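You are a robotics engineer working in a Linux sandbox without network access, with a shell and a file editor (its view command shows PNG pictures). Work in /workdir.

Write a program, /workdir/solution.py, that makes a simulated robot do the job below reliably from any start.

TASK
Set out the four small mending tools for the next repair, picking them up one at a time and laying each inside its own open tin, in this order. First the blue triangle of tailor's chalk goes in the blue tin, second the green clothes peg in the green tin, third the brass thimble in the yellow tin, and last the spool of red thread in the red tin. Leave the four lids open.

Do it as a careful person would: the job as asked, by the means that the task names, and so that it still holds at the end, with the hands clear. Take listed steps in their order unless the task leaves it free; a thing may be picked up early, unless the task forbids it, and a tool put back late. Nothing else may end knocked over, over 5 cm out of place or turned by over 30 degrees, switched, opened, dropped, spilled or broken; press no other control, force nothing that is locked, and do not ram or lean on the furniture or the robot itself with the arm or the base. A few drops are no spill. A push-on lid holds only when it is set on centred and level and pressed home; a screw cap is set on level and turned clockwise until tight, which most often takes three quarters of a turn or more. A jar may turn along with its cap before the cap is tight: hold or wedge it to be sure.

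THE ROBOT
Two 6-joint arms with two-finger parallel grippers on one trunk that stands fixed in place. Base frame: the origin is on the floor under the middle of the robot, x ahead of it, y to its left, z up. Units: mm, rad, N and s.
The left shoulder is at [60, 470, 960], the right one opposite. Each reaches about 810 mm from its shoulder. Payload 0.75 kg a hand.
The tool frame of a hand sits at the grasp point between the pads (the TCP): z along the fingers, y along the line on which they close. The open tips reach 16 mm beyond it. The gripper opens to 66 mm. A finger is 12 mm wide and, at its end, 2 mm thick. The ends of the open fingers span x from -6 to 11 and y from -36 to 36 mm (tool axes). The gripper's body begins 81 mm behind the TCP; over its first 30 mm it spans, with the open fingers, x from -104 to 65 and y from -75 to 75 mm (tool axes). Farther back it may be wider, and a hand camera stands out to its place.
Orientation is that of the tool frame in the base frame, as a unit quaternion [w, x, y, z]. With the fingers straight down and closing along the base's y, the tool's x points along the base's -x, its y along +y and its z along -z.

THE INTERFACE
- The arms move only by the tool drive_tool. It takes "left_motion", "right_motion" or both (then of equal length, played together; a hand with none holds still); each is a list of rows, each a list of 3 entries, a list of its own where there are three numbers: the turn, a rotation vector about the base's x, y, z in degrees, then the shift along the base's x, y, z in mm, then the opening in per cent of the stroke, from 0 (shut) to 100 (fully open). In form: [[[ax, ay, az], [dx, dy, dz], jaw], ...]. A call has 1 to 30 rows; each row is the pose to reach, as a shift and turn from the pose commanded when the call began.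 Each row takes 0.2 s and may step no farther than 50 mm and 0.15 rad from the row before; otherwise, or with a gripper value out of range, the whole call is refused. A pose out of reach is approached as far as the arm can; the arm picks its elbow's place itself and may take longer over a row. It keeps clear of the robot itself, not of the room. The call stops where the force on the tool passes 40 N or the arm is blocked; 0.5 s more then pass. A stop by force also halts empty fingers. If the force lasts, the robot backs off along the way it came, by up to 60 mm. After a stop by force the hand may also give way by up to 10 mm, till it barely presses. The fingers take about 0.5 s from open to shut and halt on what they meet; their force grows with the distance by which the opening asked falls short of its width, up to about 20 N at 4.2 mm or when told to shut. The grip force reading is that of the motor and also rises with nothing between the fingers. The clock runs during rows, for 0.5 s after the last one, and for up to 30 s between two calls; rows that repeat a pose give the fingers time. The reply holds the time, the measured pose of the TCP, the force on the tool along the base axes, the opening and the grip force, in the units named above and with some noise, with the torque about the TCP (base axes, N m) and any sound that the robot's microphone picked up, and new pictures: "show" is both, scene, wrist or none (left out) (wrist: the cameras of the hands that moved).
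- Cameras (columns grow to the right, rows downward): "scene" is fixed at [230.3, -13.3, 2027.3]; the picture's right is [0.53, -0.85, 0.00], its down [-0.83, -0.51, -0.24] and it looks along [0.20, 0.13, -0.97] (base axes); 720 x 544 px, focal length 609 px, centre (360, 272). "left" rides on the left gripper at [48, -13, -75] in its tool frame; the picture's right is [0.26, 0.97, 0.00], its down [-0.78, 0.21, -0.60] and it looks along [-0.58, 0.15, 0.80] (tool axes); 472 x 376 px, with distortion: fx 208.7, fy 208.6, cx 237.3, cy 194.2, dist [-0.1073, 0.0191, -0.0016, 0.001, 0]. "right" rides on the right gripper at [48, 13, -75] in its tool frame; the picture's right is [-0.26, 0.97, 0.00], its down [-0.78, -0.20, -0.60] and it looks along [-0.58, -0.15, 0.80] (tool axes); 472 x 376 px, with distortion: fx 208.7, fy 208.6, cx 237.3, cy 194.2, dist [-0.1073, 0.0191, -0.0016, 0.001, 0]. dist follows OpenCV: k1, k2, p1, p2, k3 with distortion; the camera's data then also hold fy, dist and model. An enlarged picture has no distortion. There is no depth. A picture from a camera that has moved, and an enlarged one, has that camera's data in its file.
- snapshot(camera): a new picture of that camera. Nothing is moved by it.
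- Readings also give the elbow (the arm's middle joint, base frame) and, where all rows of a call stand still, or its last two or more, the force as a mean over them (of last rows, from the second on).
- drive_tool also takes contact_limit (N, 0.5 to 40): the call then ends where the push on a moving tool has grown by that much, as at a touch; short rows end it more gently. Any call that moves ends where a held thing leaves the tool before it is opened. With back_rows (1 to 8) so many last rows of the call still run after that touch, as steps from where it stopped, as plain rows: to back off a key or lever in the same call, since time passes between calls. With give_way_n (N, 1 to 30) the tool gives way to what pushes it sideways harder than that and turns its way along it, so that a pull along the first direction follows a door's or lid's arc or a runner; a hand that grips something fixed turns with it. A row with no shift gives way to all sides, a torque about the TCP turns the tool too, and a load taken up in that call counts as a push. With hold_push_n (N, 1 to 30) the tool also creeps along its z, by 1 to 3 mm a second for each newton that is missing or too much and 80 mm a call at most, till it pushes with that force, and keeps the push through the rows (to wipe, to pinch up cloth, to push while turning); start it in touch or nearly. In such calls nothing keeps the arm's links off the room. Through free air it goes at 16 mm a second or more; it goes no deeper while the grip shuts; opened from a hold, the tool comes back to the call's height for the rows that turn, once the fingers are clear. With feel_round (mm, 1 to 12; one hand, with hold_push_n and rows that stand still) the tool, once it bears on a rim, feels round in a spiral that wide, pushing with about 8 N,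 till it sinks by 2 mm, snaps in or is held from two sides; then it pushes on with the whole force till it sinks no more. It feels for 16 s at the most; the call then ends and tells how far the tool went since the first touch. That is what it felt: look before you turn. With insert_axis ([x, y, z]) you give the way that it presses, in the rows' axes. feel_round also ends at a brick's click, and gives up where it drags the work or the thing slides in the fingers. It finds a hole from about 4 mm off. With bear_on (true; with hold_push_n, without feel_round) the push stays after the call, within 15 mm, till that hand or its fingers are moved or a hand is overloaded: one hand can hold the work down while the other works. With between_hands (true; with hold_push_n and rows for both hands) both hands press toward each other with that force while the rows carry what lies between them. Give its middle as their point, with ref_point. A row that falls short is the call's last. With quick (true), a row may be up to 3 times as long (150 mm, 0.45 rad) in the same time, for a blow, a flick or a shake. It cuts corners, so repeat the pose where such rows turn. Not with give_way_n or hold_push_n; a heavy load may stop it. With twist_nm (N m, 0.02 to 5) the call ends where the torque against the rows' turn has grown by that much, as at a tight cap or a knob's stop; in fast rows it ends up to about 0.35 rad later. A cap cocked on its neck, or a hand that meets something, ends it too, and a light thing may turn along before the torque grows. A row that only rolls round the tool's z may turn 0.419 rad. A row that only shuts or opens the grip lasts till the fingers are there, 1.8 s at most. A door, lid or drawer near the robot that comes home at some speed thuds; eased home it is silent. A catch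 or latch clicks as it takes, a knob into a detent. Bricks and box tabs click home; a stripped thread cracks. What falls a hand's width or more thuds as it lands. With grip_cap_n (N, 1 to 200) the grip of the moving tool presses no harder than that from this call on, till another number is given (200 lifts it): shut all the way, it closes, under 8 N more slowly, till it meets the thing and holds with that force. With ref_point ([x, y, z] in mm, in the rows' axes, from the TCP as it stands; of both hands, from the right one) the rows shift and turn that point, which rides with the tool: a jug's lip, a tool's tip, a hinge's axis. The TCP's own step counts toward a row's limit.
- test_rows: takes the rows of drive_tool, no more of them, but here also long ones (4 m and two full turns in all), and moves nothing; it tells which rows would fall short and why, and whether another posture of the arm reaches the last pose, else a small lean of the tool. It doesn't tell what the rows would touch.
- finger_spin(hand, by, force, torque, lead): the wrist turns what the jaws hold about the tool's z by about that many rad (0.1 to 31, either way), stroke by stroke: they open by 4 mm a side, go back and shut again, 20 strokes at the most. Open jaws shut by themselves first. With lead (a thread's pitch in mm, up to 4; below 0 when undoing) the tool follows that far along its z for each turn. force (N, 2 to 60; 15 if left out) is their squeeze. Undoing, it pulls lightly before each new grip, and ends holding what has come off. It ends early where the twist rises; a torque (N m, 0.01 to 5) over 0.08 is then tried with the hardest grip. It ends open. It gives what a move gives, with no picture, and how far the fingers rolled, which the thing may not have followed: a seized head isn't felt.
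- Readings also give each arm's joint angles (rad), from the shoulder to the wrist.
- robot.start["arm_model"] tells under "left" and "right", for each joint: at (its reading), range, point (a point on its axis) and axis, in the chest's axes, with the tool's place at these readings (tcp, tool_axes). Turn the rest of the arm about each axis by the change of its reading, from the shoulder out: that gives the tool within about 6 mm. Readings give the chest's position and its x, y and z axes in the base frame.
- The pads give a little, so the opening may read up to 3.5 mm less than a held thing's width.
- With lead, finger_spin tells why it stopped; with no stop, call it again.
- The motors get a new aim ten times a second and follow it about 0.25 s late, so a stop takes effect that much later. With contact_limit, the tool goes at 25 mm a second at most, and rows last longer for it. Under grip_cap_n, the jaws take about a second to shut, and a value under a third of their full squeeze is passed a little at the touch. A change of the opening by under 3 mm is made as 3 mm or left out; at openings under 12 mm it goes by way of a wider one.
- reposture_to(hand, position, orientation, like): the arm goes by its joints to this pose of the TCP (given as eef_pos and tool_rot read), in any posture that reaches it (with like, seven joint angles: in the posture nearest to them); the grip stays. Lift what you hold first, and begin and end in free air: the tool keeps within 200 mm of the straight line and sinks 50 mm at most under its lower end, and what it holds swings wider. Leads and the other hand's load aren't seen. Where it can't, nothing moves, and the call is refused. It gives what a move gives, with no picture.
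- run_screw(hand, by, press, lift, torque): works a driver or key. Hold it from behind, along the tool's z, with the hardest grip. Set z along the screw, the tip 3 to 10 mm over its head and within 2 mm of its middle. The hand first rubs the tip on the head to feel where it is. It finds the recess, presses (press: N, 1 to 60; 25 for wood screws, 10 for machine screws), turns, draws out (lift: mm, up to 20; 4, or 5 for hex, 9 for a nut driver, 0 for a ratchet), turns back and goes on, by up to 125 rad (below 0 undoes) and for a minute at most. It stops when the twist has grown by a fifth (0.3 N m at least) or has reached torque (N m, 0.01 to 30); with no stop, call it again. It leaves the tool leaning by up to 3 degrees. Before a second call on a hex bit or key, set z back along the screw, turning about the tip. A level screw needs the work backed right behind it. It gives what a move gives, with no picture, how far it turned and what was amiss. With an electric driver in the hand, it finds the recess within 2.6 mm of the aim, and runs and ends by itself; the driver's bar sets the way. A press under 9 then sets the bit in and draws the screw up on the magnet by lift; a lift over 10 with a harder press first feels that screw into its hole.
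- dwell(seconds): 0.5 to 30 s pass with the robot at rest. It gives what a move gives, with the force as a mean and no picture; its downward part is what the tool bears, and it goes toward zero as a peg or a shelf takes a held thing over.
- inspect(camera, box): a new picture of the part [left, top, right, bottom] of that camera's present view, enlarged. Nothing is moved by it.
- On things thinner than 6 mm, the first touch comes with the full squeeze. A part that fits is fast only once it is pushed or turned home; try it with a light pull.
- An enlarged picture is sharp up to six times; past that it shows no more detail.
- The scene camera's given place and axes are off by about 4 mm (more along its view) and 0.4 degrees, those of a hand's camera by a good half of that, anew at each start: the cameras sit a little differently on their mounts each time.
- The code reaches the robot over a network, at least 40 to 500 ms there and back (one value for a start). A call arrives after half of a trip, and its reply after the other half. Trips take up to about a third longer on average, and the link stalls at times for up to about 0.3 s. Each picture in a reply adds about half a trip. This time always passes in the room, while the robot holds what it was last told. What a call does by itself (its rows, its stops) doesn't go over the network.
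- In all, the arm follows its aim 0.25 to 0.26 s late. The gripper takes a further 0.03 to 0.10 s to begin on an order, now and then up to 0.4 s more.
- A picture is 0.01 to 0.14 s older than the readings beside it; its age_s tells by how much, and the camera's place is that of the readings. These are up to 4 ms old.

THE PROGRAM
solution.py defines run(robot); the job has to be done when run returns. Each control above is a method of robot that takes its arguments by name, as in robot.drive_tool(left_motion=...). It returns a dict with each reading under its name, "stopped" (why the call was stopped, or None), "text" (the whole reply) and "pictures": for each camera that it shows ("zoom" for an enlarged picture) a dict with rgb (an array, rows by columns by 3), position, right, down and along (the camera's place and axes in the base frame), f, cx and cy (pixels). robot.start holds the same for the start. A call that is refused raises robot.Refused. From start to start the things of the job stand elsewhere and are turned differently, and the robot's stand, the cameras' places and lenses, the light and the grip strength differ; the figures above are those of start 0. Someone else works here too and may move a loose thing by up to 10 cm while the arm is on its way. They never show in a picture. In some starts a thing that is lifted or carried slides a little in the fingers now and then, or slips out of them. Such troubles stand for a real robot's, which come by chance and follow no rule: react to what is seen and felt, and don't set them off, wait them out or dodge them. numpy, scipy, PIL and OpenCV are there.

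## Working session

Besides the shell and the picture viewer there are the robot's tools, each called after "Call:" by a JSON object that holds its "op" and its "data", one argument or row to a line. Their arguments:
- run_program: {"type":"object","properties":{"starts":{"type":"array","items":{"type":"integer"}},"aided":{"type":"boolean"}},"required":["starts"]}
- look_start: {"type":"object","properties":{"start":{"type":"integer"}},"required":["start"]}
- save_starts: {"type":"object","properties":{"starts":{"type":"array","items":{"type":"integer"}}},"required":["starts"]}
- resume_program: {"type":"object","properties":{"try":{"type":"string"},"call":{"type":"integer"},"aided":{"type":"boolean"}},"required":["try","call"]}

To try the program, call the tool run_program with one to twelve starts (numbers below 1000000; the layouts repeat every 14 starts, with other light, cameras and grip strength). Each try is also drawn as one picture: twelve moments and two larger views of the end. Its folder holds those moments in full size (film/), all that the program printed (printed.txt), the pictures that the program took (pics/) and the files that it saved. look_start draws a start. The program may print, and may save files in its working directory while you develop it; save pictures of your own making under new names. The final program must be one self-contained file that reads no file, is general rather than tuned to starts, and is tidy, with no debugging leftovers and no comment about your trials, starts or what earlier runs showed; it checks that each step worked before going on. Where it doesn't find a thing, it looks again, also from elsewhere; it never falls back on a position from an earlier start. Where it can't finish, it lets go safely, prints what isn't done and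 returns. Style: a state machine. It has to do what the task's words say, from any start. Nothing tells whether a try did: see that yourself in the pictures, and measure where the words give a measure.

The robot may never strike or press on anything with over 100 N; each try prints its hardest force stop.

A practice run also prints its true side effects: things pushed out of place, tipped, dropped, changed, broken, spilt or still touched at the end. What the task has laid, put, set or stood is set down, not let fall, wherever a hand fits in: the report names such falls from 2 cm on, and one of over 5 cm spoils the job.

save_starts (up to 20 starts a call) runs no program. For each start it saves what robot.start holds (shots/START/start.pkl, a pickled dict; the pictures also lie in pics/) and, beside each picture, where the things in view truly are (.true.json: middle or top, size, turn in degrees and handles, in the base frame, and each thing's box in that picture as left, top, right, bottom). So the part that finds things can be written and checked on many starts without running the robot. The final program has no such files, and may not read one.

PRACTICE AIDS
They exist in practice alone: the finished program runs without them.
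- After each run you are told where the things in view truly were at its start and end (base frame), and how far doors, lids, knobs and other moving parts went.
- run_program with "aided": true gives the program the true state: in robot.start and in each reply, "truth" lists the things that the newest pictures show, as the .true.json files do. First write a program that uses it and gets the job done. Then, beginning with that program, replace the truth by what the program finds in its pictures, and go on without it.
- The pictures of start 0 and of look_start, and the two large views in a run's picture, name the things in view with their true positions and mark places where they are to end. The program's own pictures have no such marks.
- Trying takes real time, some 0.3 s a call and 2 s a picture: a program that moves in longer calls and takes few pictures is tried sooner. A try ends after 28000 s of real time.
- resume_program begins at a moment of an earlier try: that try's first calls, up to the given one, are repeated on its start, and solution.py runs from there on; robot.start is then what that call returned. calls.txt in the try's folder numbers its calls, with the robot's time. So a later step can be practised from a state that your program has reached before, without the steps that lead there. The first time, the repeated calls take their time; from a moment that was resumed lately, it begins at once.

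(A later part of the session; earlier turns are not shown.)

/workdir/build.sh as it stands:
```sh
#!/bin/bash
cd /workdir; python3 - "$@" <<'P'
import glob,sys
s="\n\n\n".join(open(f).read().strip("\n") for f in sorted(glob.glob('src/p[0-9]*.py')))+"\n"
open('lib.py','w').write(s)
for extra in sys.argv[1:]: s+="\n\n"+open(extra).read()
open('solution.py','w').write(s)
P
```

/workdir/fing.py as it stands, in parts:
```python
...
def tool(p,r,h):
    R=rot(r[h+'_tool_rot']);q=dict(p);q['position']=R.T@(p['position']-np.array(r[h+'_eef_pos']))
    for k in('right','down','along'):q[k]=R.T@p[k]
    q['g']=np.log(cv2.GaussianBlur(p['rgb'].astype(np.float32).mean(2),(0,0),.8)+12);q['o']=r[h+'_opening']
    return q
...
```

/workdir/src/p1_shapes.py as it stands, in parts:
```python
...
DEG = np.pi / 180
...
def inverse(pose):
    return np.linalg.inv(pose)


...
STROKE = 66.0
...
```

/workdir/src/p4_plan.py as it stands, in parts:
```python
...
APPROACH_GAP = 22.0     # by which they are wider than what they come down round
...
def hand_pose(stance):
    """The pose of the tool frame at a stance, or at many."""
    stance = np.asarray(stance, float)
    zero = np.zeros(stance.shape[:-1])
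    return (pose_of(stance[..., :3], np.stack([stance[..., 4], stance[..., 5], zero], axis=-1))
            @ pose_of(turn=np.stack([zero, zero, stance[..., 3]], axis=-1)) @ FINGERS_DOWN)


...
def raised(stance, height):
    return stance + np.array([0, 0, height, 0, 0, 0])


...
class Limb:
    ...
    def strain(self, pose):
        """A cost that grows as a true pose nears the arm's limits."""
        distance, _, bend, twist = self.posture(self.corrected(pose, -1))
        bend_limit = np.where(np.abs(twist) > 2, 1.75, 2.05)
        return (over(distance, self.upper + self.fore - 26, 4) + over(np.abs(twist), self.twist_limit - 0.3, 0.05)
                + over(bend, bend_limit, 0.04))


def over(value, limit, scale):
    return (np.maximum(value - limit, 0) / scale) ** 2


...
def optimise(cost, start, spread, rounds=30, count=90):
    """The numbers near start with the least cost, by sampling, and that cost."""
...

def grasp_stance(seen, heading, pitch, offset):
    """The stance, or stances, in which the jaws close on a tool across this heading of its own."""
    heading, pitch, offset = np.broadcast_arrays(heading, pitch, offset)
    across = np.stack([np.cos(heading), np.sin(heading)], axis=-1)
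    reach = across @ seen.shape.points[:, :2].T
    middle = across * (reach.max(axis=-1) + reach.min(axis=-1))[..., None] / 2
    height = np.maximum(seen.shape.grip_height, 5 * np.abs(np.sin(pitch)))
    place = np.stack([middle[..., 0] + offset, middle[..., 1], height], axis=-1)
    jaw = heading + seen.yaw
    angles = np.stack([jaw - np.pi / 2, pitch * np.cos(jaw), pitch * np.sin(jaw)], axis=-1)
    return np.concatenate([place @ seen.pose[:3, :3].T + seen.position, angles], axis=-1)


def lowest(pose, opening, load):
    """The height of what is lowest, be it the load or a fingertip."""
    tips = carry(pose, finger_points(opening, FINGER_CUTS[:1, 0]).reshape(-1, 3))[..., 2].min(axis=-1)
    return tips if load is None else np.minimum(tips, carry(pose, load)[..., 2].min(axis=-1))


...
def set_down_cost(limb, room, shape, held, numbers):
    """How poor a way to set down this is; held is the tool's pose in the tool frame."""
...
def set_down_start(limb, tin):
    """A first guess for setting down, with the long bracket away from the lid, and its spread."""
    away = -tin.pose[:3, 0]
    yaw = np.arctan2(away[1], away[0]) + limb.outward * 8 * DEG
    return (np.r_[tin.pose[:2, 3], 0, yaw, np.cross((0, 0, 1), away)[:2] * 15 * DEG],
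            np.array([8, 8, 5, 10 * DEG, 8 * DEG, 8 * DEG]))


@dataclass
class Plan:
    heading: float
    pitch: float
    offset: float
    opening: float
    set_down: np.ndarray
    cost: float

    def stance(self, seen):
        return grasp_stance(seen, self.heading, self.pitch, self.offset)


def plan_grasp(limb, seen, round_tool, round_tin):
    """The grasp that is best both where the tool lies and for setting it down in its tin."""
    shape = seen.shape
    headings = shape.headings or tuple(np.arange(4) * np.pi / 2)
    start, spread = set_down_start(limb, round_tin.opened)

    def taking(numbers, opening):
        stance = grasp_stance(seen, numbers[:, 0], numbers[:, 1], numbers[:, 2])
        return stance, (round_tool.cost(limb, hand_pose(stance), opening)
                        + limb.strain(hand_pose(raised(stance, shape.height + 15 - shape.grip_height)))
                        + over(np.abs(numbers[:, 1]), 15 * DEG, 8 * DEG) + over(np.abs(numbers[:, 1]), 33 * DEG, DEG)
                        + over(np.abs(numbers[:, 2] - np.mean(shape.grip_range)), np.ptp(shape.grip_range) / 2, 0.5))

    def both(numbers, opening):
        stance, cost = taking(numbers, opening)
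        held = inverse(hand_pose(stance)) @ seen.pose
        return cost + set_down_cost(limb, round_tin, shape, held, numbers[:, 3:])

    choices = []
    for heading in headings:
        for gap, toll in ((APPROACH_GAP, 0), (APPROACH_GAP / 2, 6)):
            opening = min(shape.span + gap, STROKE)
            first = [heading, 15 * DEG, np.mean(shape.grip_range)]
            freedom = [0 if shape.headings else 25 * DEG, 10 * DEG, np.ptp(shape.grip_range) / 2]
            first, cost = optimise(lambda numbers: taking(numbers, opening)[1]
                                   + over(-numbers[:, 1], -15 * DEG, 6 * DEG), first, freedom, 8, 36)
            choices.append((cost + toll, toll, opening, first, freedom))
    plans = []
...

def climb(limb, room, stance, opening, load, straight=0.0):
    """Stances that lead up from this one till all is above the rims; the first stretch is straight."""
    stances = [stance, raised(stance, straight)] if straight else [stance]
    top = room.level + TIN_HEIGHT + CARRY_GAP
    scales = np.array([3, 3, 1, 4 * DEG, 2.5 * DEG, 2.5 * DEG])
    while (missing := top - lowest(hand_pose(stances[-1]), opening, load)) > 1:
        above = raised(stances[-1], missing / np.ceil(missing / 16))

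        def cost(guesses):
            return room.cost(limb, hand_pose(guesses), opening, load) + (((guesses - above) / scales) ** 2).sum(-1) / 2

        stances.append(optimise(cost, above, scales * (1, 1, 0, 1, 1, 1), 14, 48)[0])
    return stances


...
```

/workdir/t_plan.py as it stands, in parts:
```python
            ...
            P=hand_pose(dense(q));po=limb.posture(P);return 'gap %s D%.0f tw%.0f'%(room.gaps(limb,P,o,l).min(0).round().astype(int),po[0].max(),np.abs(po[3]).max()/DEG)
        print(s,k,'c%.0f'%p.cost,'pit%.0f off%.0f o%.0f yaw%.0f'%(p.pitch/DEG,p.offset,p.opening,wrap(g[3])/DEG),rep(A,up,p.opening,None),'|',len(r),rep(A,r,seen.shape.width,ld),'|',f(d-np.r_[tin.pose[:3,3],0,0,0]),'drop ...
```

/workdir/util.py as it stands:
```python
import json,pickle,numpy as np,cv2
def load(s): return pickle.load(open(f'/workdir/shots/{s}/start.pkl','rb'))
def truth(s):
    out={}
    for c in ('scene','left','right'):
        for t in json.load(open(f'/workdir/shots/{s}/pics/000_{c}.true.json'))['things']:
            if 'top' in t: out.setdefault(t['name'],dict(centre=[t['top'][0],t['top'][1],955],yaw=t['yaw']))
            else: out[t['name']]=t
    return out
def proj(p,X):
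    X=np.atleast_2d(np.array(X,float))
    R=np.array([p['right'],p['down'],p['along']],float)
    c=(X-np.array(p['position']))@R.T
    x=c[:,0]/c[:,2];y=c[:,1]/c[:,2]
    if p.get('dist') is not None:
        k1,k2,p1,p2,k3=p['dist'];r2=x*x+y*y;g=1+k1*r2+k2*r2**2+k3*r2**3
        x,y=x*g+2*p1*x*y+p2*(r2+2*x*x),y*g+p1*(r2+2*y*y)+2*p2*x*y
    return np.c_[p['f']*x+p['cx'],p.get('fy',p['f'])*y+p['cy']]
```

```bash
cd /workdir && python3 - <<'E'
s=open('src/p4_plan.py').read()
a=s.index("def grasp_stance("); b=s.index("def lowest(")
s=s[:a]+'''def grasp_stance(seen, grasp, opening):
    """The stance, or stances, for a grasp: heading of the jaws, pitch, roll and offset along the tool."""
    heading, pitch, roll, offset = np.moveaxis(np.asarray(grasp, float), -1, 0)
    across = np.stack([np.cos(heading), np.sin(heading)], axis=-1)
    reach = across @ seen.shape.points[:, :2].T
    middle = across * (reach.max(axis=-1) + reach.min(axis=-1))[..., None] / 2
    height = np.maximum(seen.shape.grip_height, 5 * np.abs(np.sin(pitch)) + (opening / 2 + 3) * np.abs(np.sin(roll)))
    place = np.stack([middle[..., 0] + offset, middle[..., 1], height], axis=-1)
    jaw = heading + seen.yaw
    angles = np.stack([jaw - np.pi / 2, pitch * np.cos(jaw) - roll * np.sin(jaw),
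                       pitch * np.sin(jaw) + roll * np.cos(jaw)], axis=-1)
    return np.concatenate([place @ seen.pose[:3, :3].T + seen.position, angles], axis=-1)


'''+s[b:]
a=s.index("@dataclass\nclass Plan"); b=s.index("def climb(")
s=s[:a]+'''@dataclass
class Plan:
    grasp: np.ndarray
    opening: float
    set_down: np.ndarray
    cost: float

    def stance(self, seen):
        return grasp_stance(seen, self.grasp, self.opening)


def plan_grasp(limb, seen, round_tool, round_tin):
    """The grasp that is best both where the tool lies and for setting it down in its tin."""
    shape = seen.shape
    headings = shape.headings or tuple(np.arange(4) * np.pi / 2)
    start, spread = set_down_start(limb, round_tin.opened)
    freedom = [0 if shape.headings else 25 * DEG, 10 * DEG, 3 * DEG, np.ptp(shape.grip_range) / 2]

    def taking(grasps, opening):
        stance = grasp_stance(seen, grasps, opening)
        pitch, roll, offset = np.abs(grasps[:, 1]), np.abs(grasps[:, 2]), grasps[:, 3]
        upper_tip = (opening + shape.width) / 2 * np.sin(roll)
        return stance, (round_tool.cost(limb, hand_pose(stance), opening)
                        + limb.strain(hand_pose(raised(stance, shape.height + 15 - shape.grip_height)))
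                        + over(pitch, 15 * DEG, 8 * DEG) + over(pitch, 33 * DEG, DEG)
                        + 3 * roll / DEG / shape.height * 4 + over(upper_tip, 0.35 * shape.height, 0.5)
                        + over(np.abs(offset - np.mean(shape.grip_range)), np.ptp(shape.grip_range) / 2, 0.5))

    def both(numbers, opening):
        stance, cost = taking(numbers[:, :4], opening)
        held = inverse(hand_pose(stance)) @ seen.pose
        return cost + set_down_cost(limb, round_tin, shape, held, numbers[:, 4:])

    choices = []
    for heading in headings:
        for gap, toll in ((APPROACH_GAP, 0), (APPROACH_GAP / 2, 6)):
            opening = min(shape.span + gap, STROKE)
            grasp, cost = optimise(lambda grasps: taking(grasps, opening)[1] + over(-grasps[:, 1], -15 * DEG, 6 * DEG),
                                   [heading, 15 * DEG, 0, np.mean(shape.grip_range)], freedom, 10, 42)
            choices.append((cost + toll, toll, opening, grasp))
    plans = []
    for _, toll, opening, grasp in sorted(choices, key=lambda choice: choice[0])[:3]:
        numbers, cost = optimise(lambda numbers: both(numbers, opening), np.r_[grasp, start],
                                 np.r_[freedom, spread], 45)
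        plans.append(Plan(numbers[:4], opening, numbers[4:], cost + toll))
    return min(plans, key=lambda plan: plan.cost)


'''+s[b:]
s=s.replace("+ 3 * roll / DEG / shape.height * 4 +","+ 12 * roll / DEG / shape.height +")
open('src/p4_plan.py','w').write(s)
t=open('t_plan.py').read()
t=t.replace("'pit%.0f off%.0f o%.0f yaw%.0f'%(p.pitch/DEG,p.offset,","'pit%.0f roll%.0f off%.0f o%.0f yaw%.0f'%(p.grasp[1]/DEG,p.grasp[2]/DEG,p.grasp[3],")
open('t_plan.py','w').write(t)
E
./build.sh; OMP_NUM_THREADS=1 python3 t_plan.py 0 1 2 3 4 5 6 7 8 9 10 11 12 13 | awk '{c=substr($3,2)+0; if (c>24 || $1==3) print}'
```

```text
0 1 c30 pit15 roll-5 off12 o39 yaw-90 gap [23 80 30] D581 tw48 | 2 gap [25 21 15 44] D581 tw149 | [12 -3 9 y-180 l-14,-15] drop0 tilt8 gap [12 10  6 12] D581 tw151 1.0s
0 2 c86 pit29 roll15 off0 o41 yaw149 gap [70 80 37] D580 tw88 | 2 gap [19 28 16 44] D581 tw156 | [12 23 30 y-168 l32,-30] drop16 tilt12 gap [ 6  6 17  5] D590 tw156 1.3s
1 1 c34 pit-1 roll4 off12 o39 yaw44 gap [60 12 35] D577 tw10 | 2 gap [26 28 15 44] D580 tw134 | [12 -2 19 y-180 l8,-15] drop0 tilt16 gap [14 18  5 15] D580 tw134 1.0s
2 1 c94 pit22 roll6 off12 o28 yaw82 gap [66  7 21] D580 tw129 | 3 gap [34 32 15 44] D581 tw153 | [12 -12 24 y-189 l-21,-26] drop6 tilt23 gap [ 6  9  5 10] D588 tw153 1.1s
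3 0 c14 pit11 roll0 off0 o61 yaw-140 gap [80 80 44] D398 tw88 | 2 gap [16 22 17 41] D480 tw140 | [6 13 8 y-176 l9,-10] drop0 tilt8 gap [12 11 12 11] D480 tw140 0.9s
3 1 c20 pit13 roll-0 off12 o39 yaw-173 gap [80 80 44] D501 tw110 | 2 gap [16 18 16 32] D574 tw133 | [12 5 7 y-177 l8,-13] drop0 tilt8 gap [13 12  6 12] D574 tw133 0.9s
3 2 c7 pit15 roll0 off0 o41 yaw-175 gap [80 80 44] D527 tw120 | 2 gap [21 20 16 44] D581 tw123 | [16 -12 10 y-185 l-8,-15] drop0 tilt6 gap [12 17 17 13] D581 tw123 1.3s
3 3 c2 pit13 roll-0 off0 o50 yaw167 gap [80 80 44] D459 tw111 | 2 gap [35 35 16 44] D495 tw140 | [8 -2 24 y-182 l-0,-13] drop0 tilt0 gap [17 19 20 17] D495 tw140 0.9s
6 1 c49 pit6 roll7 off12 o28 yaw74 gap [63  8 35] D580 tw135 | 2 gap [24 24 15 44] D585 tw134 | [12 7 16 y-178 l-6,-15] drop0 tilt16 gap [16 11  6 15] D581 tw124 1.0s
7 1 c26 pit6 roll-0 off12 o39 yaw-90 gap [17 80 27] D581 tw36 | 2 gap [26 23 15 44] D581 tw131 | [13 7 13 y-179 l-5,-15] drop0 tilt11 gap [14 11  6 13] D580 tw133 1.0s
8 1 c26 pit6 roll-0 off12 o39 yaw-90 gap [17 80 27] D581 tw37 | 2 gap [26 23 15 44] D581 tw132 | [13 7 13 y-179 l-6,-15] drop0 tilt11 gap [14 11  6 13] D580 tw133 1.0s
10 1 c25 pit7 roll-0 off12 o39 yaw-86 gap [27 80 26] D581 tw31 | 2 gap [26 23 16 44] D581 tw132 | [13 7 11 y-179 l-5,-14] drop0 tilt9 gap [14 10  6 12] D581 tw133 0.9s
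12 1 c37 pit1 roll-0 off2 o39 yaw-61 gap [32 80 32] D581 tw2 | 2 gap [24 20 15 39] D580 tw128 | [-1 2 13 y-182 l-11,-7] drop4 tilt12 gap [11  8  5 11] D581 tw130 0.9s
```

```bash
cd /workdir && python3 - <<'E'
import pickle,numpy as np
st,L=pickle.load(open('runs/002_start10/log.pkl','rb'))
for tag,h,p,R,r in L[22:]:
    if 'left_force' in r: print(tag,r['t'],r['left_eef_pos'],r['left_force'],r['left_opening'],r['left_finger_force'],r['stopped'])
    else: print(tag,{k:(v if k!='pictures' else {a:{x:(y if x!='rgb' else y.shape) for x,y in b.items()} for a,b in v.items()}) for k,v in r.items()})
E
```

```text
small 27.4 [363.9, 271.7, 997.3] [-5.5, 4.8, -7.5] 66.0 0.0 None
970 28.3 [364.5, 268.8, 980.4] [1.4, -0.7, 7.2] 66.0 0.0 None
step 29.3 [364.3, 268.7, 975.2] [1.6, -0.6, 6.7] 66.0 0.1 None
step 30.2 [364.0, 269.0, 972.4] [1.5, -1.1, 6.9] 66.0 0.0 None
step 31.2 [364.1, 269.1, 969.1] [1.7, -2.1, 6.0] 66.0 0.0 None
step 32.1 [363.7, 269.0, 966.1] [1.2, -0.3, 6.3] 66.0 0.0 None
step 33.0 [364.2, 269.3, 963.3] [1.1, -1.0, 6.8] 66.0 0.1 None
step 33.9 [364.1, 269.2, 960.0] [1.7, -2.1, 7.4] 66.0 0.0 None
step 35.0 [364.1, 269.5, 956.9] [1.3, -0.9, 7.4] 66.0 0.1 None
step 35.9 [364.0, 269.2, 954.0] [2.3, -0.8, 6.9] 66.0 0.1 None
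step 36.8 [364.4, 269.1, 951.1] [2.1, -1.2, 6.9] 66.0 0.1 None
step 37.7 [363.9, 269.3, 948.1] [1.5, -0.5, 6.1] 66.0 0.0 None
step 38.6 [364.4, 269.1, 945.6] [2.2, -1.0, 7.5] 66.0 0.1 None
step 39.6 [364.9, 268.8, 942.6] [1.6, -0.7, 6.3] 66.0 0.0 None
step 40.5 [364.9, 269.1, 941.8] [8.3, -4.2, 18.0] 66.0 0.0 None
step 41.4 [364.9, 269.1, 941.8] [5.0, -3.7, 23.8] 66.0 0.1 None
step 42.3 [365.0, 269.2, 941.9] [3.2, -2.6, 28.2] 66.0 0.1 None
up 43.6 [361.4, 271.1, 965.7] [0.3, -1.1, -8.5] 66.0 0.1 None
touch 45.0 [363.1, 270.1, 966.7] [3.8, -2.7, 2.8] 66.0 0.2 stopped in row 3 (left hand): the force on the tool changed by as much as was asked; the commanded pose now lies on the row's line, as far along as the tool got
zero 46.0 [364.5, 269.1, 965.2] [9.7, -5.4, 3.7] 66.0 0.0 None
up60 47.1 [363.9, 269.1, 1014.3] [1.8, -1.1, -8.6] 66.0 0.1 None
half 48.8 [363.9, 269.2, 1016.3] [-0.6, -1.3, -8.1] 33.1 0.1 None
shut 50.4 [364.1, 269.1, 1017.3] [0.2, -0.4, -8.2] 0.0 23.0 None
zoom {'stopped': None, 'text': '2.24 times; it has an f, cx and cy of its own', '2.24 times; it has an f, cx and cy of its own': '', 'truth': [{'name': 'tailors chalk', 'centre': [365.0, 267.0, 928.0], 'size': [44.0, 40.0, 7.0], 'yaw': -51.0, 'tilt': 0, 'foot_top_z': [925.0, 932.0]}, {'name': 'blue hinged tin', 'top': [485.0, 210.0, 929.0], 'size': [120.0, 80.0], 'yaw': -90.0}, {'name': 'clothes peg', 'centre': [367.0, 40.0, 930.0], 'size': [72.0, 8.0, 10.0], 'yaw': -86.0, 'tilt': 0, 'foot_top_z': [925.0, 935.0]}, {'name': 'green hinged tin', 'top': [485.0, 50.0, 929.0], 'size': [120.0, 80.0], 'yaw': -90.0}, {'name': 'thimble', 'centre': [375.0, -100.0, 935.0], 'size': [19.0, 19.0, 21.0], 'yaw': -90.0, 'tilt': 0, 'foot_top_z': [925.0, 946.0]}, {'name': 'yellow hinged tin', 'top': [485.0, -110.0, 929.0], 'size':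 [120.0, 80.0], 'yaw': -90.0}, {'name': 'thread spool', 'centre': [375.0, -230.0, 947.0], 'size': [28.0, 27.0, 45.0], 'yaw': -90.0, 'tilt': 0, 'foot_top_z': [925.0, 970.0]}, {'name': 'red hinged tin', 'top': [485.0, -270.0, 929.0], 'size': [120.0, 80.0], 'yaw': -90.0}, {'name': 'blue hinged tin', 'centre': [485.0, 210.0, 955.0], 'size': [130.0, 90.0, 60.0], 'yaw': -90.0, 'tilt': 0, 'foot_top_z': [925.0, 985.0]}, {'name': 'blue hinged tin lid', 'centre': [547.0, 210.0, 1031.0], 'handles': [[560.0, 210.0, 1083.0]], 'moves': 'turns', 'axis': [0.0, 1.0, 0.0], 'pivot': [532.0, 210.0, 985.0], 'now': 105.0, 'shut_open': [0.0, 105.0]}, {'name': 'peg leg ag', 'centre': [359.0, 43.0, 930.0], 'handles': [[357.0, 12.0, 930.0]], 'moves': 'turns', 'axis': [0.0, 0.0, 1.0], 'pivot': [363.0, 42.0, 930.0], 'now': -0.0, 'shut_open': [0.0, 17.0]}, {'name': 'green hinged tin', 'centre': [485.0, 50.0, 955.0], 'size': [130.0, 90.0, 60.0], 'yaw': -90.0, 'tilt': 0, 'foot_top_z': [925.0, 985.0]}, {'name': 'card laundry ticket', 'centre': [610.0, 360.0, 925.0], 'size': [90.0, 52.0, 1.0], 'yaw': -90.0, 'tilt': 0, 'foot_top_z': [925.0, 926.0]}, {'name': 'green hinged tin lid', 'centre': [547.0, 50.0, 1031.0], 'handles': [[560.0, 50.0, 1083.0]], 'moves': 'turns', 'axis': [0.0, 1.0, 0.0], 'pivot': [532.0, 50.0, 985.0], 'now': 105.0, 'shut_open': [0.0, 105.0]}, {'name': 'yellow hinged tin', 'centre': [485.0, -110.0, 955.0], 'size': [130.0, 90.0, 60.0], 'yaw': -90.0, 'tilt': 0, 'foot_top_z': [925.0, 985.0]}, {'name': 'yellow hinged tin lid', 'centre': [547.0, -110.0, 1031.0], 'handles': [[560.0, -110.0, 1083.0]], 'moves': 'turns', 'axis': [0.0, 1.0, 0.0], 'pivot': [532.0, -110.0, 985.0], 'now': 105.0, 'shut_open': [0.0, 105.0]}], 'pictures': {'zoom': {'position': array([ 318.4,  257.1, 1093.6]), 'right':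 array([-0.2525,  0.9675,  0.0136]), 'down': array([0.7913, 0.1984, 0.5784]), 'along': array([ 0.5569,  0.1568, -0.8157]), 'f': 468.0, 'cx': 229.8, 'cy': 245.9, 'age_s': 0.101, 'rgb': (376, 472, 3)}}}
```

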